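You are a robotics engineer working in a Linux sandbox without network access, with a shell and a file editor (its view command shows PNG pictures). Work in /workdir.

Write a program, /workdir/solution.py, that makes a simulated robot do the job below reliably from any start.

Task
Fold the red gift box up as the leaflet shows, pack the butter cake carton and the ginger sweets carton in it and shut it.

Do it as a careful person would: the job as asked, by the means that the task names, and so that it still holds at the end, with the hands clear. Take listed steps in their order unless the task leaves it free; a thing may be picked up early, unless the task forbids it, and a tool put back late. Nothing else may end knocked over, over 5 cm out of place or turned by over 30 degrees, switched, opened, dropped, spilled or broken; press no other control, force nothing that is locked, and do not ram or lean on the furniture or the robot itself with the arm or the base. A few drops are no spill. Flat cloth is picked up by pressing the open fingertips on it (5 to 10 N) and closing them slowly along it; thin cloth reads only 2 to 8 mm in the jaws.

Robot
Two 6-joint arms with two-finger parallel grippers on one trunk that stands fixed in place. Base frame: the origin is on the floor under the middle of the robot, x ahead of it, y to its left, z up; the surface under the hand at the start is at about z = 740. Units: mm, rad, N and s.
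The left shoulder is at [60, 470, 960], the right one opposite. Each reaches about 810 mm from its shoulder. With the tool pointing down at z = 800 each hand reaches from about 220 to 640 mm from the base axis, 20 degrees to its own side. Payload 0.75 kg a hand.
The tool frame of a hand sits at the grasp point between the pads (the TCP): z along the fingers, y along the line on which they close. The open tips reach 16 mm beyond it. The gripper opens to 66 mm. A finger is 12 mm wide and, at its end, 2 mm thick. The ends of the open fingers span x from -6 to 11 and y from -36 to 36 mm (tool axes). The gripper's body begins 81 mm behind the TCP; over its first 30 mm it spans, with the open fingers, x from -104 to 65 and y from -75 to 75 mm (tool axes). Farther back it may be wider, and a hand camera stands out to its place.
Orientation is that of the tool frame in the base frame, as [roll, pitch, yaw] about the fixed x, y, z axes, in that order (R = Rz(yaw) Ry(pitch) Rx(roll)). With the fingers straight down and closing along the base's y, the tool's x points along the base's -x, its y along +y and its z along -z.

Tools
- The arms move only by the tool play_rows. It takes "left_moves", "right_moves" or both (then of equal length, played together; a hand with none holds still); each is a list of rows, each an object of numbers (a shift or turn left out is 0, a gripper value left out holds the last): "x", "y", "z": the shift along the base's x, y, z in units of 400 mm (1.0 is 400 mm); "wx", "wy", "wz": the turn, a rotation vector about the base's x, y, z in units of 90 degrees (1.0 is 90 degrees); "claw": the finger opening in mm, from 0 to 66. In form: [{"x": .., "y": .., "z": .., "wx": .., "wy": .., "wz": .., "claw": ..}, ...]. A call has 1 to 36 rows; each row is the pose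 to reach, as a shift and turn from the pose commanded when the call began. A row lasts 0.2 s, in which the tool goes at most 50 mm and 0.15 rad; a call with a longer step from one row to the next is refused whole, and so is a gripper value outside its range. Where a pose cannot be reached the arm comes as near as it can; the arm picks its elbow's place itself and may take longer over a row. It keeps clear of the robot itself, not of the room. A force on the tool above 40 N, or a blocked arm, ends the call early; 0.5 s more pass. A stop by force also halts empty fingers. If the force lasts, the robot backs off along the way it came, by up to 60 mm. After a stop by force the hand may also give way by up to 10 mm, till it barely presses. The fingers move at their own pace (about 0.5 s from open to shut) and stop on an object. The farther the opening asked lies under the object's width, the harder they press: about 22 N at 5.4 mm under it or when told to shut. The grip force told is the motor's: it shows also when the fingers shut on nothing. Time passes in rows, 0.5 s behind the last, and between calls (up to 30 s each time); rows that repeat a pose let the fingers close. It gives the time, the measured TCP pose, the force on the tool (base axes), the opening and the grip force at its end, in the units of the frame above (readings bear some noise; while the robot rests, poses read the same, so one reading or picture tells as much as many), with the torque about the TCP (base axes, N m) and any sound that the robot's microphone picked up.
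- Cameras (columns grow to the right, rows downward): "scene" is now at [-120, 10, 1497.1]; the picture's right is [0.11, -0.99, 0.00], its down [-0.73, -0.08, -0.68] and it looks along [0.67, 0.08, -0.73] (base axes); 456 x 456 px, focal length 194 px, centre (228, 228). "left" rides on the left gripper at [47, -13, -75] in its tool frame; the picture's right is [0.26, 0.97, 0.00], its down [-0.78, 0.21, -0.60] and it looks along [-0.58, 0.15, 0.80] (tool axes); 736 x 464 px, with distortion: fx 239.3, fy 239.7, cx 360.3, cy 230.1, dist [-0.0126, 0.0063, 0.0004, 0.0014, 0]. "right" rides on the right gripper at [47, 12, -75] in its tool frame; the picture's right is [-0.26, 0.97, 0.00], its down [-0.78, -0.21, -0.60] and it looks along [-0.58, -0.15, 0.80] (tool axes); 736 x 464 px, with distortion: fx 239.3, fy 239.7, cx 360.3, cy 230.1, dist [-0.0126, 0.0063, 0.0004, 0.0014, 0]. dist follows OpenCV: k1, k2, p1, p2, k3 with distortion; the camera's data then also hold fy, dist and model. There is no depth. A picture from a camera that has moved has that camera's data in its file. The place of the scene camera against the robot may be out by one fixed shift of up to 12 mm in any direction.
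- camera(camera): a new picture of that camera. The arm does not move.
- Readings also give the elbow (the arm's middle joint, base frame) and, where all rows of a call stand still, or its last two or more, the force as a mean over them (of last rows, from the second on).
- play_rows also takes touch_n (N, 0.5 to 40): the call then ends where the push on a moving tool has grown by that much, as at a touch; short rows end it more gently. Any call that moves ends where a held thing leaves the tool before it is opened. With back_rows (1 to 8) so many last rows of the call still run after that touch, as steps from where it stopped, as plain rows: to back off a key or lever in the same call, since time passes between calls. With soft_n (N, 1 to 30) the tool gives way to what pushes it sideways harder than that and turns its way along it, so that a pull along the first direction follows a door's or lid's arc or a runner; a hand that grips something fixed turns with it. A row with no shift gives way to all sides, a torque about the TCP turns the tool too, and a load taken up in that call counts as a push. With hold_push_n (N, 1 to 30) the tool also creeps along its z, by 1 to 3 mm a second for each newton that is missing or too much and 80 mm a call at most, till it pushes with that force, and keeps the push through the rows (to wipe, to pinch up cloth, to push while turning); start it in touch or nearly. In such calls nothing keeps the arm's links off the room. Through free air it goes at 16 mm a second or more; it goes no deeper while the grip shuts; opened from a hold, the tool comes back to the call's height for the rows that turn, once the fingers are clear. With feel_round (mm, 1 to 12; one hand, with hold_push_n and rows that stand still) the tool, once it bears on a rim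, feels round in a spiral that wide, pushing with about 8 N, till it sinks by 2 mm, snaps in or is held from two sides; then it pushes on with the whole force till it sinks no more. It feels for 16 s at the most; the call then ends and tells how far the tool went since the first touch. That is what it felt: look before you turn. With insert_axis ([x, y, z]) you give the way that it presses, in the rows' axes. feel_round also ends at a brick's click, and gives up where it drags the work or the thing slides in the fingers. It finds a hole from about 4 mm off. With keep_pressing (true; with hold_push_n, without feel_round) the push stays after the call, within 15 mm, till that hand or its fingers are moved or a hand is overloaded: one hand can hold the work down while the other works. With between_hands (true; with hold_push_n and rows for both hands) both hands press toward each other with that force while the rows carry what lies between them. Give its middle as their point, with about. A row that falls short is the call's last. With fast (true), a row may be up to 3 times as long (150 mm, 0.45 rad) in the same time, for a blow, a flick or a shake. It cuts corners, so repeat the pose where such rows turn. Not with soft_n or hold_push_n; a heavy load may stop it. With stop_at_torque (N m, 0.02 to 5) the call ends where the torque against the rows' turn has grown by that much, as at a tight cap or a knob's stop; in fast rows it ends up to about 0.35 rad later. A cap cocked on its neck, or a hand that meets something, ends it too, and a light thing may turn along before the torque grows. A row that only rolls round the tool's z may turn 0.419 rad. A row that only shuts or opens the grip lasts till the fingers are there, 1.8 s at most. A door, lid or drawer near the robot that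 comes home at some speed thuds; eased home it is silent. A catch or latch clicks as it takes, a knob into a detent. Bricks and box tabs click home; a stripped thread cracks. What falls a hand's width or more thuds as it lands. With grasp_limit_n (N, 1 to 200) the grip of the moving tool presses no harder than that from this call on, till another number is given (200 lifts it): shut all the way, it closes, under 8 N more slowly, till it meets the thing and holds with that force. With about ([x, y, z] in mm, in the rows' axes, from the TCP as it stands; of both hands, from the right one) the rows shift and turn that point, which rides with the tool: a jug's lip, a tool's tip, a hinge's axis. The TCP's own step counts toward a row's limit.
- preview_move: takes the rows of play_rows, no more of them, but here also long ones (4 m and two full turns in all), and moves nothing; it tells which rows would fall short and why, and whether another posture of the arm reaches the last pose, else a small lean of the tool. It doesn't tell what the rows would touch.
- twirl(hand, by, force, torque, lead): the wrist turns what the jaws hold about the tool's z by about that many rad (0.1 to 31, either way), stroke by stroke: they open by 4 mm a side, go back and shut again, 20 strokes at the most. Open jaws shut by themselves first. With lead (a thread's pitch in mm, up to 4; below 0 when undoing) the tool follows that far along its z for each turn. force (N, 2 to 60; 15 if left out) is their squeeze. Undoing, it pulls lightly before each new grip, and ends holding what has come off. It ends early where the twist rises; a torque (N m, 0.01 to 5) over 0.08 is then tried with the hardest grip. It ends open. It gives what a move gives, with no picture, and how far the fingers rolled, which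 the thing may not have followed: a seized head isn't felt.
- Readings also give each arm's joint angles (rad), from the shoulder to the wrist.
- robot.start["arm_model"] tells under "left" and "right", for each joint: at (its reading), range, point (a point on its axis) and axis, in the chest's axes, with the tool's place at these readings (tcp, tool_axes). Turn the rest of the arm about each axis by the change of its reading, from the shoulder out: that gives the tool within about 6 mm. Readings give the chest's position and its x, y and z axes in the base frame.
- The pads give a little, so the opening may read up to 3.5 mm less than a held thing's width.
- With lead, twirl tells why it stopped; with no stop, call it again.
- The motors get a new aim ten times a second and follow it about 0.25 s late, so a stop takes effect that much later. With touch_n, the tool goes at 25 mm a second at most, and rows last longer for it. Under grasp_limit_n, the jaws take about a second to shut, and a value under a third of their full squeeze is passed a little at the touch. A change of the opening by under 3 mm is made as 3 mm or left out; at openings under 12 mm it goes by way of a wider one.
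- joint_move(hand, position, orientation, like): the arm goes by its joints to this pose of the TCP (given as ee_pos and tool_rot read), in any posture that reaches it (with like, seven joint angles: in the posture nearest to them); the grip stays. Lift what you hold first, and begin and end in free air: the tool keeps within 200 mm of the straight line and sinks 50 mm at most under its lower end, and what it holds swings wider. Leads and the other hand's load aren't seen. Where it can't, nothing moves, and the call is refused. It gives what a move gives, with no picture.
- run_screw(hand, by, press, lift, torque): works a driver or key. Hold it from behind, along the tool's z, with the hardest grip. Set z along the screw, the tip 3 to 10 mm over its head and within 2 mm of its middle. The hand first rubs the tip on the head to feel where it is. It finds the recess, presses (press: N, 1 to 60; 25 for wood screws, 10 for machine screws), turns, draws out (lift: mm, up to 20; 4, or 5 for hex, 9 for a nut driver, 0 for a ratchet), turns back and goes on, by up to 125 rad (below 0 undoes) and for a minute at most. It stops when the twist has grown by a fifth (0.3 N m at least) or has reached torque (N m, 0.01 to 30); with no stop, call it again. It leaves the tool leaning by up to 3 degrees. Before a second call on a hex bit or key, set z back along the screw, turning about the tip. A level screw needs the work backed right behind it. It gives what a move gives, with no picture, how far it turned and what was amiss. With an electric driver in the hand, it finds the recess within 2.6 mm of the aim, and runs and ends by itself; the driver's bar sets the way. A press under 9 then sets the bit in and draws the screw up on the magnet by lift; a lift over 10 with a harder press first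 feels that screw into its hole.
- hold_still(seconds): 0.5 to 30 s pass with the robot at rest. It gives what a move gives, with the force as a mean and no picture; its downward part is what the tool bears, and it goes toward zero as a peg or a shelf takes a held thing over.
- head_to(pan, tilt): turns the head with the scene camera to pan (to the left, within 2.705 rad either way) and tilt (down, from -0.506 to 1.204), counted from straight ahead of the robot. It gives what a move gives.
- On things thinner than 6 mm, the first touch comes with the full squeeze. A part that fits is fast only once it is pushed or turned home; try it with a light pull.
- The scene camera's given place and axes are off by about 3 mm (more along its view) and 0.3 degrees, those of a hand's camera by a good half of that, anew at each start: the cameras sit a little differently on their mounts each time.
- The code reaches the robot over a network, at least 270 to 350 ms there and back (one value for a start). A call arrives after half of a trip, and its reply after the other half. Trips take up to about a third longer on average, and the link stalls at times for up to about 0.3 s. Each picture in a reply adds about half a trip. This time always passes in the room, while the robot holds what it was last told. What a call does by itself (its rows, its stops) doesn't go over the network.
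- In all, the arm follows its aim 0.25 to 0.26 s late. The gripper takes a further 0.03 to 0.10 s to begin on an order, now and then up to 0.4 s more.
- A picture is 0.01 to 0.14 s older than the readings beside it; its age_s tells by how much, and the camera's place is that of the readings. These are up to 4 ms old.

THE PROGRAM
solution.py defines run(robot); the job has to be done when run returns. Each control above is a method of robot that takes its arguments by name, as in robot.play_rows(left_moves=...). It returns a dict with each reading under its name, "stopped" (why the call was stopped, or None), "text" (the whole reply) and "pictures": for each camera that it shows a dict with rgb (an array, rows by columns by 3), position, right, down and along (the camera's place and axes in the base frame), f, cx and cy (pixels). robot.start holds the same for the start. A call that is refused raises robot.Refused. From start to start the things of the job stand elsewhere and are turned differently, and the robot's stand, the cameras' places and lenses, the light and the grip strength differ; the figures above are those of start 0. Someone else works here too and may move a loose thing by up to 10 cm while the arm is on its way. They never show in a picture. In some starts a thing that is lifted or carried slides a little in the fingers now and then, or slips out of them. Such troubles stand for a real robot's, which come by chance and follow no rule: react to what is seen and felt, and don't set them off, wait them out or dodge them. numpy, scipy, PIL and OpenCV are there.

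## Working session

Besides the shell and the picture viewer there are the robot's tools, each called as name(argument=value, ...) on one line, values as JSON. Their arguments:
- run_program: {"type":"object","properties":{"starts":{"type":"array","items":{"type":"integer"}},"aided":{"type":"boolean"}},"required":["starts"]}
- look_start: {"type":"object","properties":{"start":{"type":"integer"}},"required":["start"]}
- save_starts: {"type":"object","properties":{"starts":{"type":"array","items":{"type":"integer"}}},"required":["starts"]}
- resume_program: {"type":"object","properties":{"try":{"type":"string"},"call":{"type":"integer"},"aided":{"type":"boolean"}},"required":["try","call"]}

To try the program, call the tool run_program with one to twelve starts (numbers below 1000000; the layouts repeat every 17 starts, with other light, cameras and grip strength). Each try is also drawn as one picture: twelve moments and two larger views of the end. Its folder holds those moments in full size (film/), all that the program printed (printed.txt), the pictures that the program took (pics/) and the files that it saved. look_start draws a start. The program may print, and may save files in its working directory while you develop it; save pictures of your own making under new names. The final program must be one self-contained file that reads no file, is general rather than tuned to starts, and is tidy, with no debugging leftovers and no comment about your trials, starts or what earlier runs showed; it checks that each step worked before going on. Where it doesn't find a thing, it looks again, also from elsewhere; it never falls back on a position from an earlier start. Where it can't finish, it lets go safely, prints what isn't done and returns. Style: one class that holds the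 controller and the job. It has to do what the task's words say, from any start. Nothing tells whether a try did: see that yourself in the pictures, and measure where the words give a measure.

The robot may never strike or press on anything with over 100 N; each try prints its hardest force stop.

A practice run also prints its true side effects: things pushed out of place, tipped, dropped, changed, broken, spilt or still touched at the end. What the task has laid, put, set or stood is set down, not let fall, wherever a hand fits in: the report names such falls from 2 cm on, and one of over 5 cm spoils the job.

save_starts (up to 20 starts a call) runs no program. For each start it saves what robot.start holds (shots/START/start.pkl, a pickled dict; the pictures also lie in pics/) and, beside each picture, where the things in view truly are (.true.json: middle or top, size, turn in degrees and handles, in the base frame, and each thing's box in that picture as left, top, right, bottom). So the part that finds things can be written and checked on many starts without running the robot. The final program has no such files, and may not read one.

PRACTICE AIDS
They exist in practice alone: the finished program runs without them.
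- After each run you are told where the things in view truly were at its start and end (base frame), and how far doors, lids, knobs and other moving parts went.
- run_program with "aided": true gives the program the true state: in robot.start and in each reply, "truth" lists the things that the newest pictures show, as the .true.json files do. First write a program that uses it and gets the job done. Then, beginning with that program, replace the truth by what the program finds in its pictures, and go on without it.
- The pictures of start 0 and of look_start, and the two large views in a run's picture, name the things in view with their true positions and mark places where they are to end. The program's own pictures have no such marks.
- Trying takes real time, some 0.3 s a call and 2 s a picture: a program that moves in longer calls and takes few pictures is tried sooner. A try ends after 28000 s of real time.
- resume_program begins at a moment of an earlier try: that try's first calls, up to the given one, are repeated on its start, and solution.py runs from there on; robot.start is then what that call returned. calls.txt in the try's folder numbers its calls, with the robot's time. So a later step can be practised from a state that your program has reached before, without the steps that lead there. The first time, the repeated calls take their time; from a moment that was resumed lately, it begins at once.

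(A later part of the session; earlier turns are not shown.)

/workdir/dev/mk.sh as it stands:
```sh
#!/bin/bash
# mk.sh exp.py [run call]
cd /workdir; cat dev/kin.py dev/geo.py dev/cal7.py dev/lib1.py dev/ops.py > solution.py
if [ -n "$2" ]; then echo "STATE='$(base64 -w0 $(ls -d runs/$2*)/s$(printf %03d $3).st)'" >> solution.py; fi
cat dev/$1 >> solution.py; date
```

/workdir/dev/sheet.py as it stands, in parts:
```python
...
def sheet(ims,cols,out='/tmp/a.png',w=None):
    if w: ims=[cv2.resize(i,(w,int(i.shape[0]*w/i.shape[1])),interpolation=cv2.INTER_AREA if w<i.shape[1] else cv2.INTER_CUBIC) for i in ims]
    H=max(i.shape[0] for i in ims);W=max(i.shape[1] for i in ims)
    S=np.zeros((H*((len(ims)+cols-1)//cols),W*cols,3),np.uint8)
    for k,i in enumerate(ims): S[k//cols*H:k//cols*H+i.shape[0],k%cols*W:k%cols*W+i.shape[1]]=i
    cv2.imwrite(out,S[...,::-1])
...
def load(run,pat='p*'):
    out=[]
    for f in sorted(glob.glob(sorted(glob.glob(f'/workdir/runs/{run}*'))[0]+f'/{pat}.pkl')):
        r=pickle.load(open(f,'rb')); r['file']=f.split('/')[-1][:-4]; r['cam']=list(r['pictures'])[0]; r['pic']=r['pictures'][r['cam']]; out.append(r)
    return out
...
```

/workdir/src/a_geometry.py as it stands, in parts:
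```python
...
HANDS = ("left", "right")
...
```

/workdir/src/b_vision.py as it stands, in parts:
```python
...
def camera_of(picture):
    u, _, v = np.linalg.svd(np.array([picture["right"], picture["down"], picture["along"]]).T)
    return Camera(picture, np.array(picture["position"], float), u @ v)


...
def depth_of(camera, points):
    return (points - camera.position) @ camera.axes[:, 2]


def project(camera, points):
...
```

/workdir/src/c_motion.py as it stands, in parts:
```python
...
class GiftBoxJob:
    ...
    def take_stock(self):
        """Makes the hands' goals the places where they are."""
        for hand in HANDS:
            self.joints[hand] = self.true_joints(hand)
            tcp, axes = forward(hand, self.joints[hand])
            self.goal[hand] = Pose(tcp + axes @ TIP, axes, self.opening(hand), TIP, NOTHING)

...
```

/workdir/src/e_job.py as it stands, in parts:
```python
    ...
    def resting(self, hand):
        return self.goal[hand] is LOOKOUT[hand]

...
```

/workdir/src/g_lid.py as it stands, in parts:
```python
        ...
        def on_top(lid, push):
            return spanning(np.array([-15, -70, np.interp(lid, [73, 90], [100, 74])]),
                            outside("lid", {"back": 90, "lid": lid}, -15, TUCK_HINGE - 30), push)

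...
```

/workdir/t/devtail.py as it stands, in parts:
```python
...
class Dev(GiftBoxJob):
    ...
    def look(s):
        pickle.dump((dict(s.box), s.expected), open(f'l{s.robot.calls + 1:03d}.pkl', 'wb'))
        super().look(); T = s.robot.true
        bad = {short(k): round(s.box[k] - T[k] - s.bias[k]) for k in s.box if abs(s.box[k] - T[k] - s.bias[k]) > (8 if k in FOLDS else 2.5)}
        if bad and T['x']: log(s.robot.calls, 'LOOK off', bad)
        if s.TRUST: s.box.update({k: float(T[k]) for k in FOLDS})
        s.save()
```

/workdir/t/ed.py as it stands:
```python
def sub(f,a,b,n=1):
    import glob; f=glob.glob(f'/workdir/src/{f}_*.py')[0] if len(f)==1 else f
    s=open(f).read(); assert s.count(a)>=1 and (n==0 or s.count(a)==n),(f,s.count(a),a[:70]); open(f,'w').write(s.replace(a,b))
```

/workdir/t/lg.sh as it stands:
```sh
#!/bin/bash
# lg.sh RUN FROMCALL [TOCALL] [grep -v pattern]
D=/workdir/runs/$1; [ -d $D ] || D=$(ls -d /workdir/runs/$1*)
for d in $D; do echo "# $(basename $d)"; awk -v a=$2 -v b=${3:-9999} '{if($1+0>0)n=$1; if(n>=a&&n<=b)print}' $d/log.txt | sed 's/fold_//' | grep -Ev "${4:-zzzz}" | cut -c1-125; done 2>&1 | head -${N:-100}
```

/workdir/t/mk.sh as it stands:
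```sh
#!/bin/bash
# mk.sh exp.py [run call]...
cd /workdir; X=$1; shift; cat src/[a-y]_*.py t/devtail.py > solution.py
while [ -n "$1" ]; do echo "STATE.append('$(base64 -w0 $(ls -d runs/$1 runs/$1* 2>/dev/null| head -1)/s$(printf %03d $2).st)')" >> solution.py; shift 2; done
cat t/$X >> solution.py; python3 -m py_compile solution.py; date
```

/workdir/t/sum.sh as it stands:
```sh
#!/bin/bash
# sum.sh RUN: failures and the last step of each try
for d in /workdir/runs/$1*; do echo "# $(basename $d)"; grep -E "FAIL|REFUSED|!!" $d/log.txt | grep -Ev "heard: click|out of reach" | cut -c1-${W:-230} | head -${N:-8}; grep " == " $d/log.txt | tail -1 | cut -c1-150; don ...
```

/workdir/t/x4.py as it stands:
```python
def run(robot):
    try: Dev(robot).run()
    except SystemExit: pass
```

```bash
cd /workdir; N=120 t/lg.sh 078 0 9999 "wing [LR]|tuck R|ridge" | cut -c1-120
```

```text
# 078_start109
405 pick L -416,23,29 e-1,-4,-2 F-1,1,5 c66 | 
406 pick L -415,24,9 e-1,-3,0 F0,2,6 c66 | 
407 pick L -415,24,7 e0,-3,-2 F-1,0,2 c47 | 
408 pick L -415,23,27 e-1,-4,0 F-1,-3,-9 c47 | 
409 pack L -199,-16,28 e1,-1,-1 F-7,-5,2 c47 | 
410 pack L -182,-10,64 e0,-1,-4 F-2,0,-7 c47 | 
411 pack L -181,-9,65 e1,0,-2 F0,0,-6 c60 | 
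412 pack L -180,-8,67 e2,1,0 F5,4,-5 c24 | 
412 == FAIL RuntimeError('forced drop') @pack/go pack the butter cake carton 788 lt=93 li=86 rt=94 ri=86 x=363 y=-6 yaw=
413 let_go L -180,-26,162 e1,-1,2 F0,0,-7 c40 | 
417 let_go R -152,-17,114 e1,0,1 F4,8,-8 c66 | y=-11
431 look_inside L -51,-26,105 e-1,-1,1 F-14,-7,1 c66 | 
433 look_inside L -199,-25,130 e1,0,1 F9,7,-1 c66 | 
447 pick L -186,-11,28 e-3,-4,-3 F-7,-5,4 c66 | 
448 pick L -185,-10,8 e-1,-3,-1 F-2,-1,4 c66 | 
449 pick L -184,-9,7 e0,-2,-2 F3,1,6 c47 | y=-9
450 pick L -185,-11,24 e-2,-4,-3 F1,1,-8 c47 | 
451 pack L -202,-17,28 e-2,-2,-1 F-8,-6,1 c47 | 
452 pack L -5,-6,63 e-5,-3,-6 F-13,-6,1 c47 | 
453 pack L 1,2,27 e1,-2,0 F-16,-10,2 c47 | 
454 pack L 3,3,13 e3,-3,0 F-15,-10,4 c47 | B=87
455 pack L 5,5,12 e5,-1,-1 F-8,-7,3 c54 | 
456 pack L -1,-29,86 e-1,-4,-8 F12,5,-5 c39 | 
457 look_inside L -50,-23,100 e0,2,-4 F15,6,-3 c66 | 
459 look_inside L -201,-23,131 e-1,2,2 F9,7,-1 c66 | B=89
460 == pack the butter cake carton 864 lt=93 li=86 rt=94 ri=86 x=363 y=-9 yaw=-87 [367,-12,753],-88,0
478 pick R -322,18,28 e-3,-5,-1 F-1,-5,4 c66 | 
479 pick R -322,21,5 e-3,-3,-2 F1,0,4 c66 | 
480 pick R -322,20,4 e-3,-3,-3 F-1,-5,4 c47 | 
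481 pick R -322,19,22 e-3,-5,-3 F0,-4,-8 c47 | 
482 pack R -202,-16,25 e-2,-1,-2 F-8,-8,2 c47 | 
483 pack R -18,-8,89 e-1,-3,-2 F-14,-8,0 c47 | 
484 pack R -18,-8,88 e-1,-3,-3 F-4,-2,-1 c60 | 
485 pack R -18,-8,88 e-1,-3,-3 F7,5,0 c23 | 
485 == FAIL RuntimeError('forced drop') @pack/go pack the ginger sweets carton 908 lt=94 li=86 rt=93 ri=86 x=363 y=-10 y
486 let_go R -16,-29,177 e1,0,-3 F-3,-1,-7 c39 | 
490 let_go L -152,-18,112 e0,-2,0 F5,6,-9 c66 | y=-6
504 look_inside R -51,-26,99 e-1,-1,-3 F-13,-8,-1 c66 | 
506 look_inside R -200,-25,129 e0,0,2 F9,8,-1 c66 | 
507 == pack the ginger sweets carton 943 lt=94 li=86 rt=93 ri=86 x=363 y=-6 yaw=-87 [356,-21,772],-88,0
518 == fold the tuck flap 968 T=61 lt=94 li=86 rt=93 ri=86 x=364 y=-6 yaw=-87
529 LOOK off {'rw': 11, 'y': -3}
529 == fold the right wing 990 T=60 lt=94 li=86 rt=93 ri=86 rw=93 x=363 y=-6 yaw=-87
552 travel L -292,32,191 e-2,0,1 F0,10,-3 c66 | B=91
554 LOOK off {'lw': 12}
554 == fold the left wing 1034 T=60 lt=94 li=86 rt=94 ri=86 rw=93 x=363 y=-4 yaw=-87
561 shut L -16,58,193 e-1,-1,0 F-8,-10,2 c30 | 
562 shut L -16,22,169 e-1,2,-5 F8,10,-4 c30 | L=19 T=66
563 shut L -16,4,158 e-1,0,-3 F5,9,-2 c30 | L=28
564 shut R -79,-39,82 e0,-4,-3 F4,7,-11 c31 | T=68 rw=95
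565 shut R -5,68,53 e0,-2,-2 F-10,-16,5 c0 | rw=93
566 shut R -6,60,48 e-1,-1,-7 F9,18,-8 c0 | 
567 shut L -16,-22,136 e-1,0,-1 F8,9,-4 c36 | L=45 T=71
568 shut L -16,-27,130 e-1,1,0 F5,8,-4 c63 | L=43 T=69
569 shut L -18,-8,120 e-3,8,3 F2,1,5 c38 | L=37 T=129
570 !! play_rows ['stopped in row 8 (left hand): the held thing left the tool; the commanded pose is now the measured on
572 shut L -18,-24,93 e-3,6,0 F1,1,8 c34 | L=63 y=-2
573 !! play_rows ['stopped in row 1 (left hand): the held thing left the tool; the commanded pose is now the measured on
575 shut L -18,-30,84 e-3,4,-3 F-9,-5,8 c34 | L=73 T=125
576 shut L -17,-47,74 e-2,-1,-6 F-5,-4,9 c48 | L=91 T=88
577 shut L -14,-46,73 e1,0,-1 F-10,-4,20 c47 | 
578 shut R -151,60,117 e-1,0,-3 F4,13,-6 c0 | 
579 shut L -15,-46,131 e0,0,-3 F6,7,-8 c48 | 
589 == shut the lid 1102 lt=94 li=86 rt=93 ri=86 rw=93 x=364 yaw=-87
```

```bash
cd /workdir && cat > /tmp/e.py <<'E'
import sys; sys.path.insert(0,'/workdir/t')
from ed import sub
sub('h','''        away = sorted((hand for hand in HANDS if not self.resting(hand)), key=lambda hand: bool(self.duty[hand]))
        (carrier, place), self.carrying = self.carrying or (None, None), None
        self.duty = dict.fromkeys(HANDS)
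        self.take_stock()
        for hand in away:
''','''        working = [hand for hand in HANDS if not self.resting(hand) and not self.duty[hand]]
        (carrier, place), self.carrying = self.carrying or (None, None), None
        self.take_stock()
        for hand in working:
''')
sub('g','on_top(90, 8), on_top(90, 10), on_top(90, 10)]','on_top(90, 8), on_top(90, 9)]')
E
python3 /tmp/e.py; cd t; python3 - <<'E'
from common import *
best=[]
for run in ('075_start12','076_start107'):
  for r in load(run,'p0[0-4]*t'):
    L=[t for n,t in r['things'].items() if 'leaflet' in n]
    if not L: continue
    c=camera_of(r['pic']); m=np.array(L[0]['centre']); p=project(c,m); d=depth_of(c,m)
    print(run,r['file'],p,round(d),L[0]['size'],L[0]['yaw'],L[0]['tilt']) if 0<p[0]<736 and 0<p[1]<464 else 0
E
ls /workdir/*.png /workdir/dev/*.png 2>/dev/null | head
```

```text
076_start107 p028_right [372.4 266.9] 511 [420.0, 193.0, 265.0] -110.0 0
076_start107 p030_right [420.5  43.8] 270 [420.0, 193.0, 265.0] -110.0 0
076_start107 p038_right [493.9 205.1] 476 [420.0, 193.0, 265.0] -110.0 0
076_start107 p049_left [120.2 341.6] 445 [420.0, 193.0, 265.0] -110.0 0
```

```bash
cd /workdir/t; python3 - <<'E'
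from common import *
R={r['file']:r for r in load('076_start107','p0[0-4]*t')}
print(list(R))
R2={r['file']:r for r in load('075_start12','p0[0-4]*t')}
ims=[R[k]['pic']['rgb'] for k in list(R)[3:5]]+[R['p028_right']['pic']['rgb'],R['p030_right']['pic']['rgb']]
sheet([i[::-1,::-1] for i in ims],2,w=800)
E
```

```text
['p006_left', 'p009_left', 'p011_left', 'p013_left', 'p018_left', 'p021_left', 'p023_right', 'p026_right', 'p028_right', 'p030_right', 'p035_right', 'p038_right', 'p043_left', 'p045_left', 'p047_left', 'p049_left']
```

View /tmp/a.png

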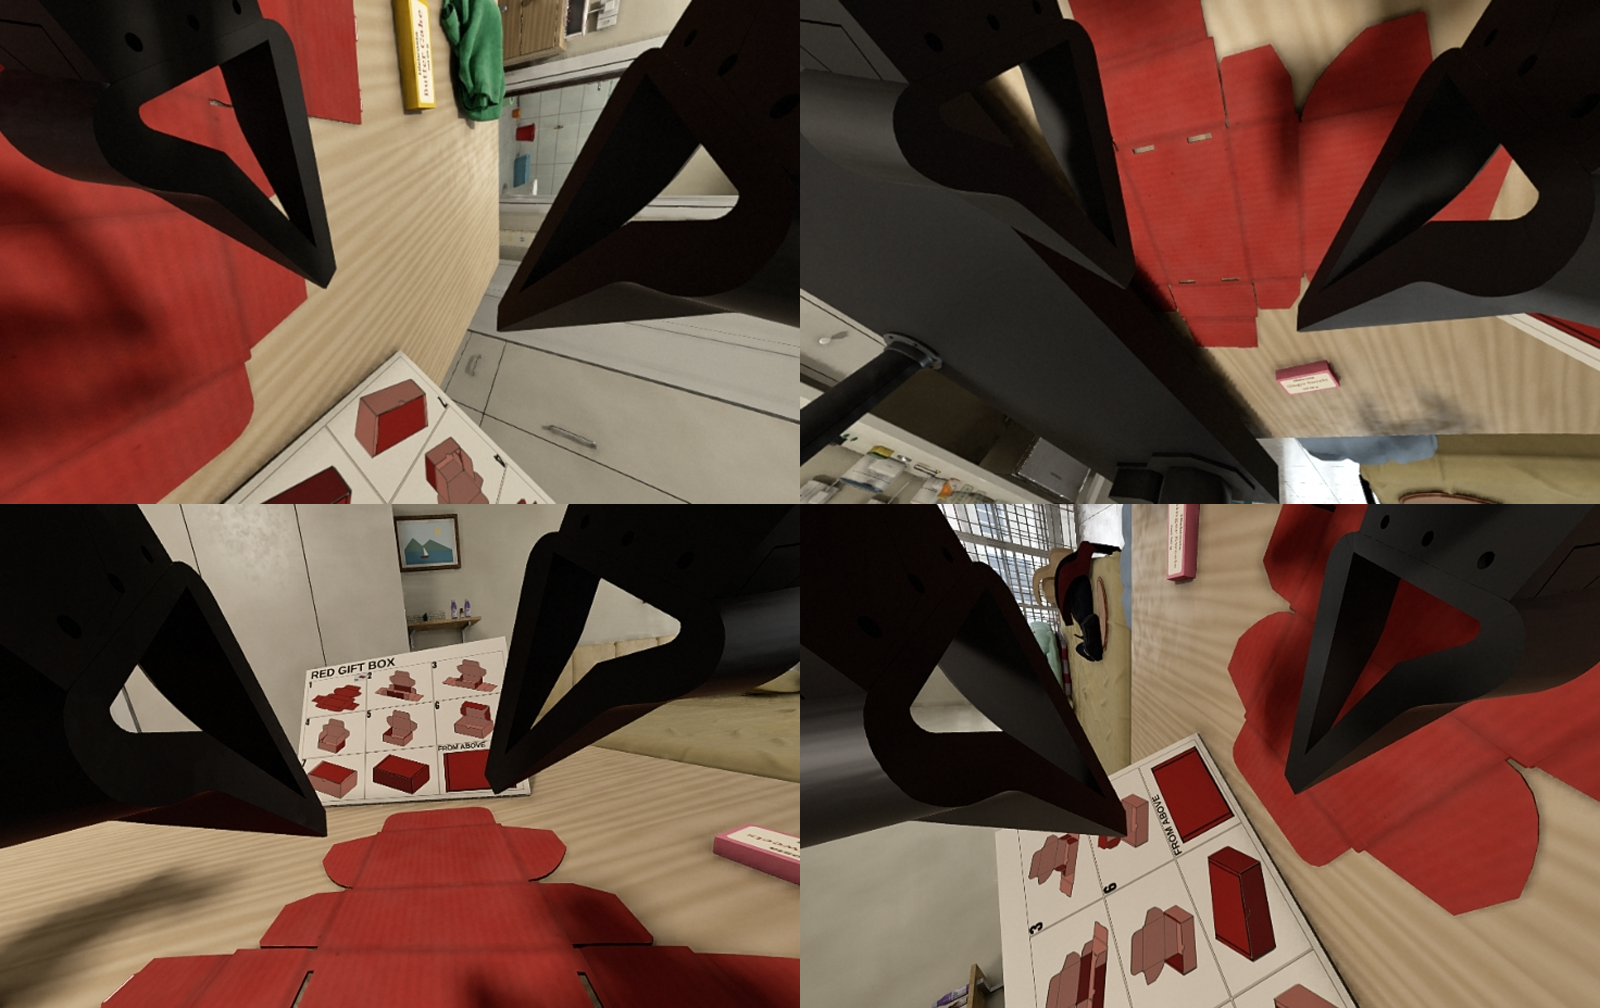

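```bash
cd /workdir && sed -i 's/(8 if k in FOLDS else 2.5)/(14 if k in FOLDS else 3.5) and "top" not in k/' t/devtail.py && sed -i 's/heard: click|out of reach/heard: click|out of reach|!!.*held thing/' t/sum.sh && t/mk.sh x4.py
```

```text
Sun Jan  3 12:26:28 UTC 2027
```

run_program(starts=[204,206,207,208,214,216,218,220,345,348,351,353], aided=true)

```text
start 204: the program ran to its end; ended at 1047 s after 542 calls; force stops 0; side effects: none; picture: runs/079_start204/film.png
truly, at the start (base frame, mm): red gift box middle [357.0, -31.0, 741.0], turned -112.0 degrees; butter cake carton middle [430.0, 350.0, 750.0], turned -140.0 degrees; red gift box inside top [361.0, -33.0, 743.0], turned -112.0 degrees; ginger sweets carton middle [431.0, -326.0, 749.0], turned 28.0 degrees; red gift box left inner wall middle [428.0, 149.0, 741.0], turned to 0.0 degrees (shut 90.0, open 0.0); red gift box left wall top middle [416.0, 118.0, 741.0], turned to 0.0 degrees (shut 90.0, open 0.0); red gift box left outer wall middle [403.0, 85.0, 741.0], turned to -0.0 degrees (shut 90.0, open 0.0); red gift box left front ear middle [319.0, 108.0, 741.0], turned to -0.0 degrees (shut 90.0, open 0.0); red gift box left back ear middle [480.0, 44.0, 741.0], turned to 0.0 degrees (shut 90.0, open 0.0); red gift box right back ear middle [395.0, -170.0, 741.0], turned to 0.0 degrees (shut 90.0, open 0.0); red gift box right lid wing middle [481.0, -193.0, 741.0], turned to 0.0 degrees (shut 90.0, open 0.0); red gift box right wall top middle [298.0, -180.0, 741.0], turned to 0.0 degrees (shut 90.0, open 0.0); red gift box right outer wall middle [311.0, -147.0, 741.0], turned to -0.0 degrees (shut 90.0, open 0.0); red gift box right inner wall middle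 [285.0, -212.0, 741.0], turned to 0.0 degrees (shut 90.0, open 0.0); red gift box front wall middle [275.0, 1.0, 741.0], turned to 0.0 degrees (shut 90.0, open 0.0); red gift box back wall middle [439.0, -64.0, 741.0], turned to -0.0 degrees (shut 90.0, open 0.0)
truly, at the end (base frame, mm): red gift box left wall top middle [369.0, 92.0, 804.0], turned to 93.6 degrees (shut 90.0, open 0.0); red gift box right wall top middle [377.0, -88.0, 804.0], turned to 93.0 degrees (shut 90.0, open 0.0); red gift box left outer wall middle [369.0, 96.0, 773.0], turned to 89.6 degrees (shut 90.0, open 0.0); red gift box left lid wing middle [368.0, 83.0, 787.0], turned to 92.2 degrees (shut 90.0, open 0.0); red gift box right outer wall middle [377.0, -91.0, 773.0], turned to 89.6 degrees (shut 90.0, open 0.0); red gift box right lid wing middle [375.0, -79.0, 787.0], turned to 91.0 degrees (shut 90.0, open 0.0); red gift box lid middle [374.0, 2.0, 810.0], turned to 83.5 degrees (shut 90.0, open 0.0); green toddler t-shirt middle [400.0, 569.0, 762.0], its own corners (two of the hem, then the upper outer ends) [[445.0, 514.0, 756.0], [414.0, 516.0, 741.0], [428.0, 573.0, 741.0], [296.0, 516.0, 741.0]], the middle of its top edge [384.0, 604.0, 744.0], 23% lying open; red gift box back wall middle [429.0, 5.0, 773.0], turned to 90.9 degrees (shut 90.0, open 0.0); red gift box tuck flap middle [320.0, 0.0, 787.0], turned to 95.5 degrees (shut 90.0, open 0.0); red gift box front wall middle [316.0, 0.0, 773.0], turned to 89.3 degrees (shut 90.0, open 0.0)
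truly, parts that move: red gift box left inner wall turns from 90 (shut) to 0 (open) degrees: 0 at the start, 0 to 110.4 on the way, 85.7 at the end; red gift box left wall top turns from 90 (shut) to 0 (open) degrees: 0 at the start, 0 to 97.8 on the way, 93.6 at the end; red gift box left outer wall turns from 90 (shut) to 0 (open) degrees: -0 at the start, -0 to 92 on the way, 89.6 at the end; red gift box left front ear turns from 90 (shut) to 0 (open) degrees: -0 at the start, -22.5 to 172 on the way, 89.5 at the end; red gift box left back ear turns from 90 (shut) to 0 (open) degrees: 0 at the start, -22.7 to 172 on the way, 90.2 at the end; red gift box right back ear turns from 90 (shut) to 0 (open) degrees: 0 at the start, -7.8 to 162.5 on the way, 90 at the end; red gift box right lid wing turns from 90 (shut) to 0 (open) degrees: 0 at the start, -6 to 172 on the way, 91 at the end; red gift box right wall top turns from 90 (shut) to 0 (open) degrees: 0 at the start, 0 to 98.3 on the way, 93 at the end
The box is folded, packed and shut.

start 206: the program ran to its end; ended at 1049 s after 546 calls; force stops 0; side effects: none; picture: runs/079_start206/film.png
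truly, at the start (base frame, mm): red gift box middle [328.0, -98.0, 741.0], turned -78.0 degrees; butter cake carton middle [383.0, 240.0, 750.0], turned -178.0 degrees; red gift box inside top [332.0, -97.0, 743.0], turned -78.0 degrees; ginger sweets carton middle [348.0, -381.0, 749.0], turned 39.0 degrees; red gift box left back ear middle [389.0, 32.0, 741.0], turned to 0.0 degrees (shut 90.0, open 0.0); red gift box left wall top middle [295.0, 58.0, 741.0], turned to 0.0 degrees (shut 90.0, open 0.0); red gift box left outer wall middle [302.0, 24.0, 741.0], turned to -0.0 degrees (shut 90.0, open 0.0); red gift box left inner wall middle [287.0, 91.0, 741.0], turned to 0.0 degrees (shut 90.0, open 0.0); red gift box left lid wing middle [477.0, 41.0, 741.0], turned to 0.0 degrees (shut 90.0, open 0.0); red gift box left front ear middle [219.0, -4.0, 741.0], turned to -0.0 degrees (shut 90.0, open 0.0); red gift box back wall middle [414.0, -80.0, 741.0], turned to -0.0 degrees (shut 90.0, open 0.0); red gift box right outer wall middle [355.0, -221.0, 741.0], turned to -0.0 degrees (shut 90.0, open 0.0); red gift box right wall top middle [362.0, -255.0, 741.0], turned to 0.0 degrees (shut 90.0, open 0.0); red gift box right inner wall middle [369.0, -288.0, 741.0], turned to 0.0 degrees (shut 90.0, open 0.0); red gift box right back ear middle [437.0, -192.0, 741.0], turned to 0.0 degrees (shut 90.0, open 0.0); red gift box right front ear middle [268.0, -229.0, 741.0], turned to -0.0 degrees (shut 90.0, open 0.0)
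truly, at the end (base frame, mm): red gift box left wall top middle [374.0, 98.0, 804.0], turned to 93.1 degrees (shut 90.0, open 0.0); red gift box right wall top middle [378.0, -83.0, 804.0], turned to 93.0 degrees (shut 90.0, open 0.0); red gift box left outer wall middle [374.0, 101.0, 773.0], turned to 89.6 degrees (shut 90.0, open 0.0); red gift box left inner wall middle [374.0, 94.0, 773.0], turned to 86.2 degrees (shut 90.0, open 0.0); red gift box left lid wing middle [376.0, 89.0, 779.0], turned to 91.8 degrees (shut 90.0, open 0.0); red gift box right outer wall middle [378.0, -86.0, 773.0], turned to 89.6 degrees (shut 90.0, open 0.0); red gift box right inner wall middle [378.0, -79.0, 773.0], turned to 86.3 degrees (shut 90.0, open 0.0); red gift box right lid wing middle [379.0, -74.0, 779.0], turned to 92.0 degrees (shut 90.0, open 0.0); green toddler t-shirt middle [350.0, 519.0, 762.0], its own corners (two of the hem, then the upper outer ends) [[395.0, 464.0, 756.0], [363.0, 466.0, 741.0], [378.0, 523.0, 741.0], [246.0, 466.0, 741.0]], the middle of its top edge [334.0, 554.0, 744.0], 23% lying open; red gift box lid middle [377.0, 8.0, 802.0], turned to 91.3 degrees (shut 90.0, open 0.0); red gift box back wall middle [432.0, 9.0, 773.0], turned to 91.1 degrees (shut 90.0, open 0.0); red gift box front wall middle [319.0, 6.0, 773.0], turned to 89.3 degrees (shut 90.0, open 0.0)
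truly, parts that move: red gift box left back ear turns from 90 (shut) to 0 (open) degrees: 0 at the start, -22.3 to 168.2 on the way, 90.2 at the end; red gift box left wall top turns from 90 (shut) to 0 (open) degrees: 0 at the start, 0 to 99.2 on the way, 93.1 at the end; red gift box left outer wall turns from 90 (shut) to 0 (open) degrees: -0 at the start, -0 to 91.6 on the way, 89.6 at the end; red gift box left inner wall turns from 90 (shut) to 0 (open) degrees: 0 at the start, 0 to 110.8 on the way, 86.2 at the end; red gift box left lid wing turns from 90 (shut) to 0 (open) degrees: 0 at the start, 0 to 172 on the way, 91.8 at the end; red gift box left front ear turns from 90 (shut) to 0 (open) degrees: -0 at the start, -21.3 to 172 on the way, 89.5 at the end; red gift box back wall turns from 90 (shut) to 0 (open) degrees: -0 at the start, -0 to 141.4 on the way, 91.1 at the end; red gift box right outer wall turns from 90 (shut) to 0 (open) degrees: -0 at the start, -0.1 to 92.4 on the way, 89.6 at the end
The box is folded, packed and shut.

start 207: the program ran to its end; ended at 1079 s after 558 calls; force stops 0; side effects: none; picture: runs/079_start207/film.png
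truly, at the start (base frame, mm): red gift box middle [325.0, 187.0, 741.0], turned -97.0 degrees; butter cake carton middle [429.0, 436.0, 750.0], turned -25.0 degrees; red gift box inside top [329.0, 186.0, 743.0], turned -97.0 degrees; ginger sweets carton middle [364.0, -265.0, 749.0], turned -22.0 degrees; red gift box left inner wall middle [350.0, 379.0, 741.0], turned to 0.0 degrees (shut 90.0, open 0.0); red gift box right inner wall middle [300.0, -6.0, 741.0], turned to 0.0 degrees (shut 90.0, open 0.0); red gift box right wall top middle [304.0, 28.0, 741.0], turned to 0.0 degrees (shut 90.0, open 0.0); red gift box left wall top middle [346.0, 345.0, 741.0], turned to 0.0 degrees (shut 90.0, open 0.0); red gift box right outer wall middle [309.0, 63.0, 741.0], turned to -0.0 degrees (shut 90.0, open 0.0); red gift box left outer wall middle [341.0, 311.0, 741.0], turned to -0.0 degrees (shut 90.0, open 0.0); red gift box left back ear middle [426.0, 289.0, 741.0], turned to 0.0 degrees (shut 90.0, open 0.0); red gift box right front ear middle [224.0, 84.0, 741.0], turned to -0.0 degrees (shut 90.0, open 0.0); red gift box right back ear middle [396.0, 61.0, 741.0], turned to 0.0 degrees (shut 90.0, open 0.0); red gift box left lid wing middle [512.0, 268.0, 741.0], turned to 0.0 degrees (shut 90.0, open 0.0); red gift box left front ear middle [254.0, 312.0, 741.0], turned to -0.0 degrees (shut 90.0, open 0.0); red gift box right lid wing middle [485.0, 60.0, 741.0], turned to 0.0 degrees (shut 90.0, open 0.0)
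truly, at the end (base frame, mm): red gift box left wall top middle [364.0, 97.0, 804.0], turned to 93.8 degrees (shut 90.0, open 0.0); red gift box right wall top middle [374.0, -84.0, 804.0], turned to 93.0 degrees (shut 90.0, open 0.0); red gift box left outer wall middle [364.0, 100.0, 773.0], turned to 89.6 degrees (shut 90.0, open 0.0); red gift box left lid wing middle [365.0, 87.0, 781.0], turned to 94.1 degrees (shut 90.0, open 0.0); red gift box right outer wall middle [375.0, -87.0, 773.0], turned to 89.6 degrees (shut 90.0, open 0.0); red gift box right lid wing middle [374.0, -75.0, 781.0], turned to 91.3 degrees (shut 90.0, open 0.0); red gift box lid middle [370.0, 7.0, 805.0], turned to 89.0 degrees (shut 90.0, open 0.0); red gift box back wall middle [425.0, 10.0, 773.0], turned to 90.9 degrees (shut 90.0, open 0.0); red gift box front wall middle [312.0, 3.0, 773.0], turned to 89.4 degrees (shut 90.0, open 0.0); green toddler t-shirt middle [400.0, 669.0, 762.0], its own corners (two of the hem, then the upper outer ends) [[445.0, 614.0, 756.0], [414.0, 616.0, 741.0], [429.0, 673.0, 741.0], [296.0, 616.0, 741.0]], the middle of its top edge [384.0, 704.0, 744.0], 23% lying open
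truly, parts that move: red gift box left inner wall turns from 90 (shut) to 0 (open) degrees: 0 at the start, 0 to 108 on the way, 85.5 at the end; red gift box right inner wall turns from 90 (shut) to 0 (open) degrees: 0 at the start, -0.1 to 108.6 on the way, 86.4 at the end; red gift box right wall top turns from 90 (shut) to 0 (open) degrees: 0 at the start, 0 to 99.4 on the way, 93 at the end; red gift box left wall top turns from 90 (shut) to 0 (open) degrees: 0 at the start, 0 to 98.1 on the way, 93.8 at the end; red gift box right outer wall turns from 90 (shut) to 0 (open) degrees: -0 at the start, -0 to 91.8 on the way, 89.6 at the end; red gift box left outer wall turns from 90 (shut) to 0 (open) degrees: -0 at the start, -0 to 92.8 on the way, 89.6 at the end; red gift box left back ear turns from 90 (shut) to 0 (open) degrees: 0 at the start, -23.2 to 170.2 on the way, 90.2 at the end; red gift box right front ear turns from 90 (shut) to 0 (open) degrees: -0 at the start, -7.6 to 172 on the way, 89.5 at the end
The box is folded, packed and shut.

start 208: the program ran to its end; ended at 1104 s after 587 calls; force stops 0; side effects: none; picture: runs/079_start208/film.png
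truly, at the start (base frame, mm): red gift box middle [332.0, -28.0, 741.0], turned -121.0 degrees; butter cake carton middle [431.0, 266.0, 750.0], turned -5.0 degrees; red gift box inside top [335.0, -30.0, 743.0], turned -121.0 degrees; ginger sweets carton middle [438.0, -301.0, 749.0], turned -106.0 degrees; red gift box right back ear middle [347.0, -172.0, 741.0], turned to 0.0 degrees (shut 90.0, open 0.0); red gift box right lid wing middle [427.0, -209.0, 741.0], turned to 0.0 degrees (shut 90.0, open 0.0); red gift box right outer wall middle [267.0, -136.0, 741.0], turned to -0.0 degrees (shut 90.0, open 0.0); red gift box right wall top middle [249.0, -165.0, 741.0], turned to 0.0 degrees (shut 90.0, open 0.0); red gift box back wall middle [407.0, -74.0, 741.0], turned to -0.0 degrees (shut 90.0, open 0.0); red gift box right inner wall middle [232.0, -195.0, 741.0], turned to 0.0 degrees (shut 90.0, open 0.0); red gift box left front ear middle [316.0, 115.0, 741.0], turned to -0.0 degrees (shut 90.0, open 0.0); red gift box lid middle [481.0, -118.0, 741.0], turned to -0.0 degrees (shut 90.0, open 0.0); red gift box left wall top middle [414.0, 109.0, 741.0], turned to 0.0 degrees (shut 90.0, open 0.0); red gift box left outer wall middle [396.0, 79.0, 741.0], turned to -0.0 degrees (shut 90.0, open 0.0); red gift box left inner wall middle [432.0, 138.0, 741.0], turned to 0.0 degrees (shut 90.0, open 0.0); red gift box tuck flap middle [552.0, -161.0, 741.0], turned to -0.0 degrees (shut 90.0, open 0.0)
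truly, at the end (base frame, mm): red gift box left wall top middle [369.0, 92.0, 804.0], turned to 93.5 degrees (shut 90.0, open 0.0); red gift box right wall top middle [377.0, -88.0, 804.0], turned to 93.0 degrees (shut 90.0, open 0.0); red gift box left outer wall middle [369.0, 96.0, 773.0], turned to 89.6 degrees (shut 90.0, open 0.0); red gift box left inner wall middle [369.0, 89.0, 773.0], turned to 85.8 degrees (shut 90.0, open 0.0); red gift box right outer wall middle [378.0, -91.0, 773.0], turned to 89.6 degrees (shut 90.0, open 0.0); red gift box left lid wing middle [371.0, 83.0, 779.0], turned to 92.4 degrees (shut 90.0, open 0.0); red gift box right inner wall middle [377.0, -84.0, 773.0], turned to 86.3 degrees (shut 90.0, open 0.0); red gift box right lid wing middle [378.0, -79.0, 779.0], turned to 92.3 degrees (shut 90.0, open 0.0); red gift box lid middle [374.0, 2.0, 802.0], turned to 91.5 degrees (shut 90.0, open 0.0); green toddler t-shirt middle [400.0, 569.0, 762.0], its own corners (two of the hem, then the upper outer ends) [[445.0, 514.0, 756.0], [414.0, 516.0, 741.0], [428.0, 573.0, 741.0], [296.0, 516.0, 741.0]], the middle of its top edge [384.0, 604.0, 744.0], 23% lying open; red gift box back wall middle [429.0, 5.0, 773.0], turned to 90.9 degrees (shut 90.0, open 0.0); red gift box front wall middle [316.0, 0.0, 773.0], turned to 89.4 degrees (shut 90.0, open 0.0)
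truly, parts that move: red gift box right back ear turns from 90 (shut) to 0 (open) degrees: 0 at the start, -7.9 to 164.9 on the way, 90 at the end; red gift box right lid wing turns from 90 (shut) to 0 (open) degrees: 0 at the start, -7.5 to 172 on the way, 92.3 at the end; red gift box right outer wall turns from 90 (shut) to 0 (open) degrees: -0 at the start, -0.1 to 92.8 on the way, 89.6 at the end; red gift box right wall top turns from 90 (shut) to 0 (open) degrees: 0 at the start, 0 to 98.4 on the way, 93 at the end; red gift box back wall turns from 90 (shut) to 0 (open) degrees: -0 at the start, -0 to 141.8 on the way, 90.9 at the end; red gift box right inner wall turns from 90 (shut) to 0 (open) degrees: 0 at the start, -0.1 to 111 on the way, 86.3 at the end; red gift box left front ear turns from 90 (shut) to 0 (open) degrees: -0 at the start, -22.7 to 172 on the way, 89.5 at the end; red gift box lid turns from 90 (shut) to 0 (open) degrees: -0 at the start, -9 to 91.5 on the way, 91.5 at the end
Could not pack the ginger sweets carton: stopped in row 2 (right hand): the held thing left the tool; the commanded pose is now the measured one
The box is folded, packed and shut.

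start 214: the program ran to its end; ended at 1165 s after 595 calls; force stops 0; side effects: none; picture: runs/079_start214/film.png
truly, at the start (base frame, mm): red gift box middle [341.0, 92.0, 741.0], turned -59.0 degrees; butter cake carton middle [382.0, 403.0, 750.0], turned -149.0 degrees; red gift box inside top [345.0, 94.0, 743.0], turned -59.0 degrees; ginger sweets carton middle [348.0, -205.0, 749.0], turned 47.0 degrees; red gift box right front ear middle [327.0, -51.0, 741.0], turned to -0.0 degrees (shut 90.0, open 0.0); red gift box right outer wall middle [406.0, -15.0, 741.0], turned to -0.0 degrees (shut 90.0, open 0.0); red gift box right wall top middle [424.0, -44.0, 741.0], turned to 0.0 degrees (shut 90.0, open 0.0); red gift box right inner wall middle [442.0, -74.0, 741.0], turned to 0.0 degrees (shut 90.0, open 0.0); red gift box front wall middle [266.0, 47.0, 741.0], turned to 0.0 degrees (shut 90.0, open 0.0); red gift box right back ear middle [475.0, 39.0, 741.0], turned to 0.0 degrees (shut 90.0, open 0.0); red gift box back wall middle [417.0, 138.0, 741.0], turned to -0.0 degrees (shut 90.0, open 0.0); red gift box left lid wing middle [436.0, 273.0, 741.0], turned to 0.0 degrees (shut 90.0, open 0.0); red gift box left front ear middle [208.0, 146.0, 741.0], turned to -0.0 degrees (shut 90.0, open 0.0); red gift box right lid wing middle [545.0, 93.0, 741.0], turned to 0.0 degrees (shut 90.0, open 0.0); red gift box left back ear middle [356.0, 236.0, 741.0], turned to 0.0 degrees (shut 90.0, open 0.0); red gift box left outer wall middle [277.0, 199.0, 741.0], turned to -0.0 degrees (shut 90.0, open 0.0)
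truly, at the end (base frame, mm): red gift box left wall top middle [358.0, 93.0, 804.0], turned to 93.3 degrees (shut 90.0, open 0.0); red gift box right wall top middle [366.0, -87.0, 804.0], turned to 93.1 degrees (shut 90.0, open 0.0); red gift box left outer wall middle [358.0, 97.0, 773.0], turned to 89.6 degrees (shut 90.0, open 0.0); red gift box left inner wall middle [358.0, 90.0, 773.0], turned to 86.1 degrees (shut 90.0, open 0.0); red gift box left lid wing middle [360.0, 84.0, 779.0], turned to 93.8 degrees (shut 90.0, open 0.0); red gift box right outer wall middle [366.0, -90.0, 773.0], turned to 89.6 degrees (shut 90.0, open 0.0); red gift box right inner wall middle [366.0, -83.0, 773.0], turned to 86.3 degrees (shut 90.0, open 0.0); red gift box right lid wing middle [367.0, -78.0, 779.0], turned to 91.9 degrees (shut 90.0, open 0.0); red gift box lid middle [363.0, 3.0, 802.0], turned to 91.4 degrees (shut 90.0, open 0.0); red gift box back wall middle [418.0, 6.0, 773.0], turned to 91.0 degrees (shut 90.0, open 0.0); red gift box front wall middle [305.0, 1.0, 773.0], turned to 89.3 degrees (shut 90.0, open 0.0); gift box leaflet middle [739.0, 136.0, 873.0], turned -88.0 degrees; green toddler t-shirt middle [350.0, 669.0, 762.0], its own corners (two of the hem, then the upper outer ends) [[395.0, 614.0, 756.0], [364.0, 616.0, 741.0], [379.0, 673.0, 741.0], [246.0, 616.0, 741.0]], the middle of its top edge [334.0, 704.0, 744.0], 23% lying open
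truly, parts that move: red gift box right front ear turns from 90 (shut) to 0 (open) degrees: -0 at the start, -7.8 to 172 on the way, 89.5 at the end; red gift box right outer wall turns from 90 (shut) to 0 (open) degrees: -0 at the start, -0.1 to 92.4 on the way, 89.6 at the end; red gift box right wall top turns from 90 (shut) to 0 (open) degrees: 0 at the start, 0 to 99.1 on the way, 93.1 at the end; red gift box right inner wall turns from 90 (shut) to 0 (open) degrees: 0 at the start, -0.2 to 110.6 on the way, 86.3 at the end; red gift box front wall turns from 90 (shut) to 0 (open) degrees: 0 at the start, 0 to 141.9 on the way, 89.3 at the end; red gift box right back ear turns from 90 (shut) to 0 (open) degrees: 0 at the start, -7.7 to 161.8 on the way, 89.7 at the end; red gift box back wall turns from 90 (shut) to 0 (open) degrees: -0 at the start, -0 to 141.8 on the way, 91 at the end; red gift box left lid wing turns from 90 (shut) to 0 (open) degrees: 0 at the start, -0.2 to 172 on the way, 93.8 at the end
Could not fold the front wall up: the left front ear panel lies flat
The box is folded, packed and shut.

start 216: the program ran to its end; ended at 1063 s after 550 calls; force stops 1, the hardest at 40 N; side effects: none; picture: runs/079_start216/film.png
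truly, at the start (base frame, mm): red gift box middle [302.0, 42.0, 741.0], turned -99.0 degrees; butter cake carton middle [320.0, 367.0, 750.0], turned 47.0 degrees; red gift box inside top [306.0, 41.0, 743.0], turned -99.0 degrees; ginger sweets carton middle [351.0, -249.0, 749.0], turned -1.0 degrees; red gift box left inner wall middle [331.0, 233.0, 741.0], turned to 0.0 degrees (shut 90.0, open 0.0); red gift box left wall top middle [326.0, 200.0, 741.0], turned to 0.0 degrees (shut 90.0, open 0.0); red gift box left back ear middle [405.0, 142.0, 741.0], turned to 0.0 degrees (shut 90.0, open 0.0); red gift box left outer wall middle [321.0, 165.0, 741.0], turned to -0.0 degrees (shut 90.0, open 0.0); red gift box left lid wing middle [490.0, 119.0, 741.0], turned to 0.0 degrees (shut 90.0, open 0.0); red gift box left front ear middle [234.0, 168.0, 741.0], turned to -0.0 degrees (shut 90.0, open 0.0); red gift box right outer wall middle [282.0, -82.0, 741.0], turned to -0.0 degrees (shut 90.0, open 0.0); red gift box right wall top middle [277.0, -116.0, 741.0], turned to 0.0 degrees (shut 90.0, open 0.0); red gift box back wall middle [389.0, 28.0, 741.0], turned to -0.0 degrees (shut 90.0, open 0.0); red gift box right inner wall middle [272.0, -150.0, 741.0], turned to 0.0 degrees (shut 90.0, open 0.0); red gift box right front ear middle [198.0, -59.0, 741.0], turned to -0.0 degrees (shut 90.0, open 0.0); red gift box right back ear middle [370.0, -85.0, 741.0], turned to 0.0 degrees (shut 90.0, open 0.0)
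truly, at the end (base frame, mm): red gift box left wall top middle [368.0, 87.0, 804.0], turned to 93.1 degrees (shut 90.0, open 0.0); red gift box right wall top middle [376.0, -93.0, 804.0], turned to 93.0 degrees (shut 90.0, open 0.0); red gift box left outer wall middle [368.0, 90.0, 773.0], turned to 89.6 degrees (shut 90.0, open 0.0); red gift box right outer wall middle [376.0, -97.0, 773.0], turned to 89.6 degrees (shut 90.0, open 0.0); red gift box left lid wing middle [369.0, 78.0, 782.0], turned to 92.8 degrees (shut 90.0, open 0.0); red gift box right lid wing middle [376.0, -84.0, 782.0], turned to 92.9 degrees (shut 90.0, open 0.0); red gift box lid middle [373.0, -3.0, 805.0], turned to 88.6 degrees (shut 90.0, open 0.0); red gift box back wall middle [428.0, -1.0, 773.0], turned to 90.9 degrees (shut 90.0, open 0.0); red gift box front wall middle [315.0, -6.0, 773.0], turned to 89.4 degrees (shut 90.0, open 0.0); gift box leaflet middle [708.0, 175.0, 873.0], turned -88.0 degrees; green toddler t-shirt middle [350.0, 619.0, 762.0], its own corners (two of the hem, then the upper outer ends) [[395.0, 564.0, 756.0], [364.0, 566.0, 741.0], [379.0, 623.0, 741.0], [246.0, 566.0, 741.0]], the middle of its top edge [334.0, 654.0, 744.0], 23% lying open
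truly, parts that move: red gift box left inner wall turns from 90 (shut) to 0 (open) degrees: 0 at the start, 0 to 110.9 on the way, 86.3 at the end; red gift box left wall top turns from 90 (shut) to 0 (open) degrees: 0 at the start, 0 to 97.9 on the way, 93.1 at the end; red gift box left back ear turns from 90 (shut) to 0 (open) degrees: 0 at the start, -23.3 to 171.1 on the way, 90.1 at the end; red gift box left outer wall turns from 90 (shut) to 0 (open) degrees: -0 at the start, -0 to 92.5 on the way, 89.6 at the end; red gift box left lid wing turns from 90 (shut) to 0 (open) degrees: 0 at the start, 0 to 172 on the way, 92.8 at the end; red gift box left front ear turns from 90 (shut) to 0 (open) degrees: -0 at the start, -23.2 to 172 on the way, 89.5 at the end; red gift box right outer wall turns from 90 (shut) to 0 (open) degrees: -0 at the start, -0 to 93.6 on the way, 89.6 at the end; red gift box right wall top turns from 90 (shut) to 0 (open) degrees: 0 at the start, 0 to 99.1 on the way, 93 at the end
Could not fold the left outer wall up: stopped in row 3 (right hand): the force on the tool passed its limit at 40 N (the readings are from after the stop); the commanded pose is now the measured one
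The box is folded, packed and shut.

start 218: the program ran to its end; ended at 1051 s after 537 calls; force stops 0; side effects: none; picture: runs/079_start218/film.png
truly, at the start (base frame, mm): red gift box middle [326.0, -22.0, 741.0], turned -64.0 degrees; butter cake carton middle [391.0, 305.0, 750.0], turned 162.0 degrees; red gift box inside top [329.0, -20.0, 743.0], turned -64.0 degrees; ginger sweets carton middle [339.0, -379.0, 749.0], turned 154.0 degrees; red gift box right wall top middle [397.0, -165.0, 741.0], turned to 0.0 degrees (shut 90.0, open 0.0); red gift box right inner wall middle [412.0, -196.0, 741.0], turned to 0.0 degrees (shut 90.0, open 0.0); red gift box right outer wall middle [381.0, -134.0, 741.0], turned to -0.0 degrees (shut 90.0, open 0.0); red gift box right front ear middle [299.0, -163.0, 741.0], turned to -0.0 degrees (shut 90.0, open 0.0); red gift box left back ear middle [352.0, 120.0, 741.0], turned to 0.0 degrees (shut 90.0, open 0.0); red gift box left outer wall middle [270.0, 90.0, 741.0], turned to -0.0 degrees (shut 90.0, open 0.0); red gift box left wall top middle [255.0, 122.0, 741.0], turned to 0.0 degrees (shut 90.0, open 0.0); red gift box right back ear middle [454.0, -86.0, 741.0], turned to 0.0 degrees (shut 90.0, open 0.0); red gift box left inner wall middle [240.0, 152.0, 741.0], turned to 0.0 degrees (shut 90.0, open 0.0); red gift box left lid wing middle [436.0, 150.0, 741.0], turned to 0.0 degrees (shut 90.0, open 0.0); red gift box back wall middle [405.0, 18.0, 741.0], turned to -0.0 degrees (shut 90.0, open 0.0); red gift box front wall middle [247.0, -61.0, 741.0], turned to 0.0 degrees (shut 90.0, open 0.0)
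truly, at the end (base frame, mm): red gift box left wall top middle [354.0, 90.0, 804.0], turned to 93.6 degrees (shut 90.0, open 0.0); red gift box right wall top middle [365.0, -90.0, 804.0], turned to 93.0 degrees (shut 90.0, open 0.0); red gift box left outer wall middle [354.0, 93.0, 773.0], turned to 89.6 degrees (shut 90.0, open 0.0); red gift box right outer wall middle [365.0, -94.0, 773.0], turned to 89.6 degrees (shut 90.0, open 0.0); red gift box left inner wall middle [355.0, 86.0, 773.0], turned to 85.7 degrees (shut 90.0, open 0.0); red gift box right inner wall middle [365.0, -86.0, 773.0], turned to 86.3 degrees (shut 90.0, open 0.0); red gift box left lid wing middle [356.0, 81.0, 779.0], turned to 92.8 degrees (shut 90.0, open 0.0); red gift box right lid wing middle [366.0, -81.0, 779.0], turned to 92.0 degrees (shut 90.0, open 0.0); green toddler t-shirt middle [350.0, 519.0, 762.0], its own corners (two of the hem, then the upper outer ends) [[395.0, 464.0, 756.0], [363.0, 466.0, 741.0], [378.0, 523.0, 741.0], [246.0, 466.0, 741.0]], the middle of its top edge [334.0, 554.0, 744.0], 23% lying open; red gift box lid middle [360.0, 0.0, 802.0], turned to 91.3 degrees (shut 90.0, open 0.0); red gift box back wall middle [416.0, 3.0, 773.0], turned to 91.1 degrees (shut 90.0, open 0.0); red gift box front wall middle [303.0, -4.0, 773.0], turned to 89.3 degrees (shut 90.0, open 0.0); gift box leaflet middle [714.0, -117.0, 873.0], turned -93.0 degrees
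truly, parts that move: red gift box right wall top turns from 90 (shut) to 0 (open) degrees: 0 at the start, 0 to 98.6 on the way, 93 at the end; red gift box right inner wall turns from 90 (shut) to 0 (open) degrees: 0 at the start, -0.1 to 109.4 on the way, 86.3 at the end; red gift box right outer wall turns from 90 (shut) to 0 (open) degrees: -0 at the start, -0.1 to 92.7 on the way, 89.6 at the end; red gift box right front ear turns from 90 (shut) to 0 (open) degrees: -0 at the start, -7 to 172 on the way, 89.5 at the end; red gift box left back ear turns from 90 (shut) to 0 (open) degrees: 0 at the start, -22.5 to 168.4 on the way, 90 at the end; red gift box left outer wall turns from 90 (shut) to 0 (open) degrees: -0 at the start, -0 to 91.6 on the way, 89.6 at the end; red gift box left wall top turns from 90 (shut) to 0 (open) degrees: 0 at the start, 0 to 95.7 on the way, 93.6 at the end; red gift box right back ear turns from 90 (shut) to 0 (open) degrees: 0 at the start, -6.8 to 163.1 on the way, 90 at the end
The box is folded, packed and shut.

start 220: the program ran to its end; ended at 1063 s after 550 calls; force stops 0; side effects: none; picture: runs/079_start220/film.png
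truly, at the start (base frame, mm): red gift box middle [428.0, -146.0, 741.0], turned -126.0 degrees; butter cake carton middle [467.0, 191.0, 750.0], turned -68.0 degrees; red gift box inside top [431.0, -148.0, 743.0], turned -126.0 degrees; ginger sweets carton middle [487.0, -438.0, 749.0], turned -63.0 degrees; red gift box left front ear middle [426.0, -2.0, 741.0], turned to -0.0 degrees (shut 90.0, open 0.0); red gift box front wall middle [357.0, -94.0, 741.0], turned to 0.0 degrees (shut 90.0, open 0.0); red gift box left outer wall middle [502.0, -45.0, 741.0], turned to -0.0 degrees (shut 90.0, open 0.0); red gift box left wall top middle [523.0, -17.0, 741.0], turned to 0.0 degrees (shut 90.0, open 0.0); red gift box left inner wall middle [543.0, 10.0, 741.0], turned to 0.0 degrees (shut 90.0, open 0.0); red gift box right wall top middle [333.0, -275.0, 741.0], turned to 0.0 degrees (shut 90.0, open 0.0); red gift box right back ear middle [430.0, -290.0, 741.0], turned to 0.0 degrees (shut 90.0, open 0.0); red gift box right outer wall middle [354.0, -247.0, 741.0], turned to -0.0 degrees (shut 90.0, open 0.0); red gift box right inner wall middle [313.0, -302.0, 741.0], turned to 0.0 degrees (shut 90.0, open 0.0); red gift box right front ear middle [290.0, -187.0, 741.0], turned to -0.0 degrees (shut 90.0, open 0.0); red gift box left back ear middle [566.0, -105.0, 741.0], turned to 0.0 degrees (shut 90.0, open 0.0); red gift box right lid wing middle [507.0, -334.0, 741.0], turned to 0.0 degrees (shut 90.0, open 0.0)
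truly, at the end (base frame, mm): red gift box left wall top middle [356.0, 87.0, 804.0], turned to 92.9 degrees (shut 90.0, open 0.0); red gift box right wall top middle [365.0, -93.0, 804.0], turned to 93.0 degrees (shut 90.0, open 0.0); green toddler t-shirt middle [450.0, 469.0, 762.0], its own corners (two of the hem, then the upper outer ends) [[495.0, 413.0, 756.0], [463.0, 416.0, 741.0], [478.0, 473.0, 741.0], [346.0, 416.0, 741.0]], the middle of its top edge [434.0, 504.0, 744.0], 23% lying open; red gift box left outer wall middle [356.0, 91.0, 773.0], turned to 89.6 degrees (shut 90.0, open 0.0); red gift box right outer wall middle [366.0, -96.0, 773.0], turned to 89.6 degrees (shut 90.0, open 0.0); red gift box left inner wall middle [356.0, 84.0, 773.0], turned to 86.5 degrees (shut 90.0, open 0.0); red gift box left lid wing middle [358.0, 79.0, 779.0], turned to 92.0 degrees (shut 90.0, open 0.0); red gift box right inner wall middle [365.0, -89.0, 773.0], turned to 86.3 degrees (shut 90.0, open 0.0); red gift box right lid wing middle [366.0, -83.0, 779.0], turned to 92.8 degrees (shut 90.0, open 0.0); red gift box lid middle [361.0, -3.0, 802.0], turned to 91.5 degrees (shut 90.0, open 0.0); red gift box back wall middle [417.0, 0.0, 773.0], turned to 90.9 degrees (shut 90.0, open 0.0); red gift box front wall middle [304.0, -6.0, 773.0], turned to 89.3 degrees (shut 90.0, open 0.0)
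truly, parts that move: red gift box left front ear turns from 90 (shut) to 0 (open) degrees: -0 at the start, -21.8 to 172 on the way, 89.5 at the end; red gift box front wall turns from 90 (shut) to 0 (open) degrees: 0 at the start, 0 to 141.3 on the way, 89.3 at the end; red gift box left outer wall turns from 90 (shut) to 0 (open) degrees: -0 at the start, -0 to 92.6 on the way, 89.6 at the end; red gift box left wall top turns from 90 (shut) to 0 (open) degrees: 0 at the start, 0 to 98.4 on the way, 92.9 at the end; red gift box left inner wall turns from 90 (shut) to 0 (open) degrees: 0 at the start, 0 to 110.3 on the way, 86.5 at the end; red gift box right wall top turns from 90 (shut) to 0 (open) degrees: 0 at the start, 0 to 98.1 on the way, 93 at the end; red gift box right back ear turns from 90 (shut) to 0 (open) degrees: 0 at the start, -7 to 162 on the way, 90 at the end; red gift box right outer wall turns from 90 (shut) to 0 (open) degrees: -0 at the start, -0 to 93.1 on the way, 89.6 at the end
The box is folded, packed and shut.

start 345: the program ran to its end; ended at 1083 s after 568 calls; force stops 0; side effects: none; picture: runs/079_start345/film.png
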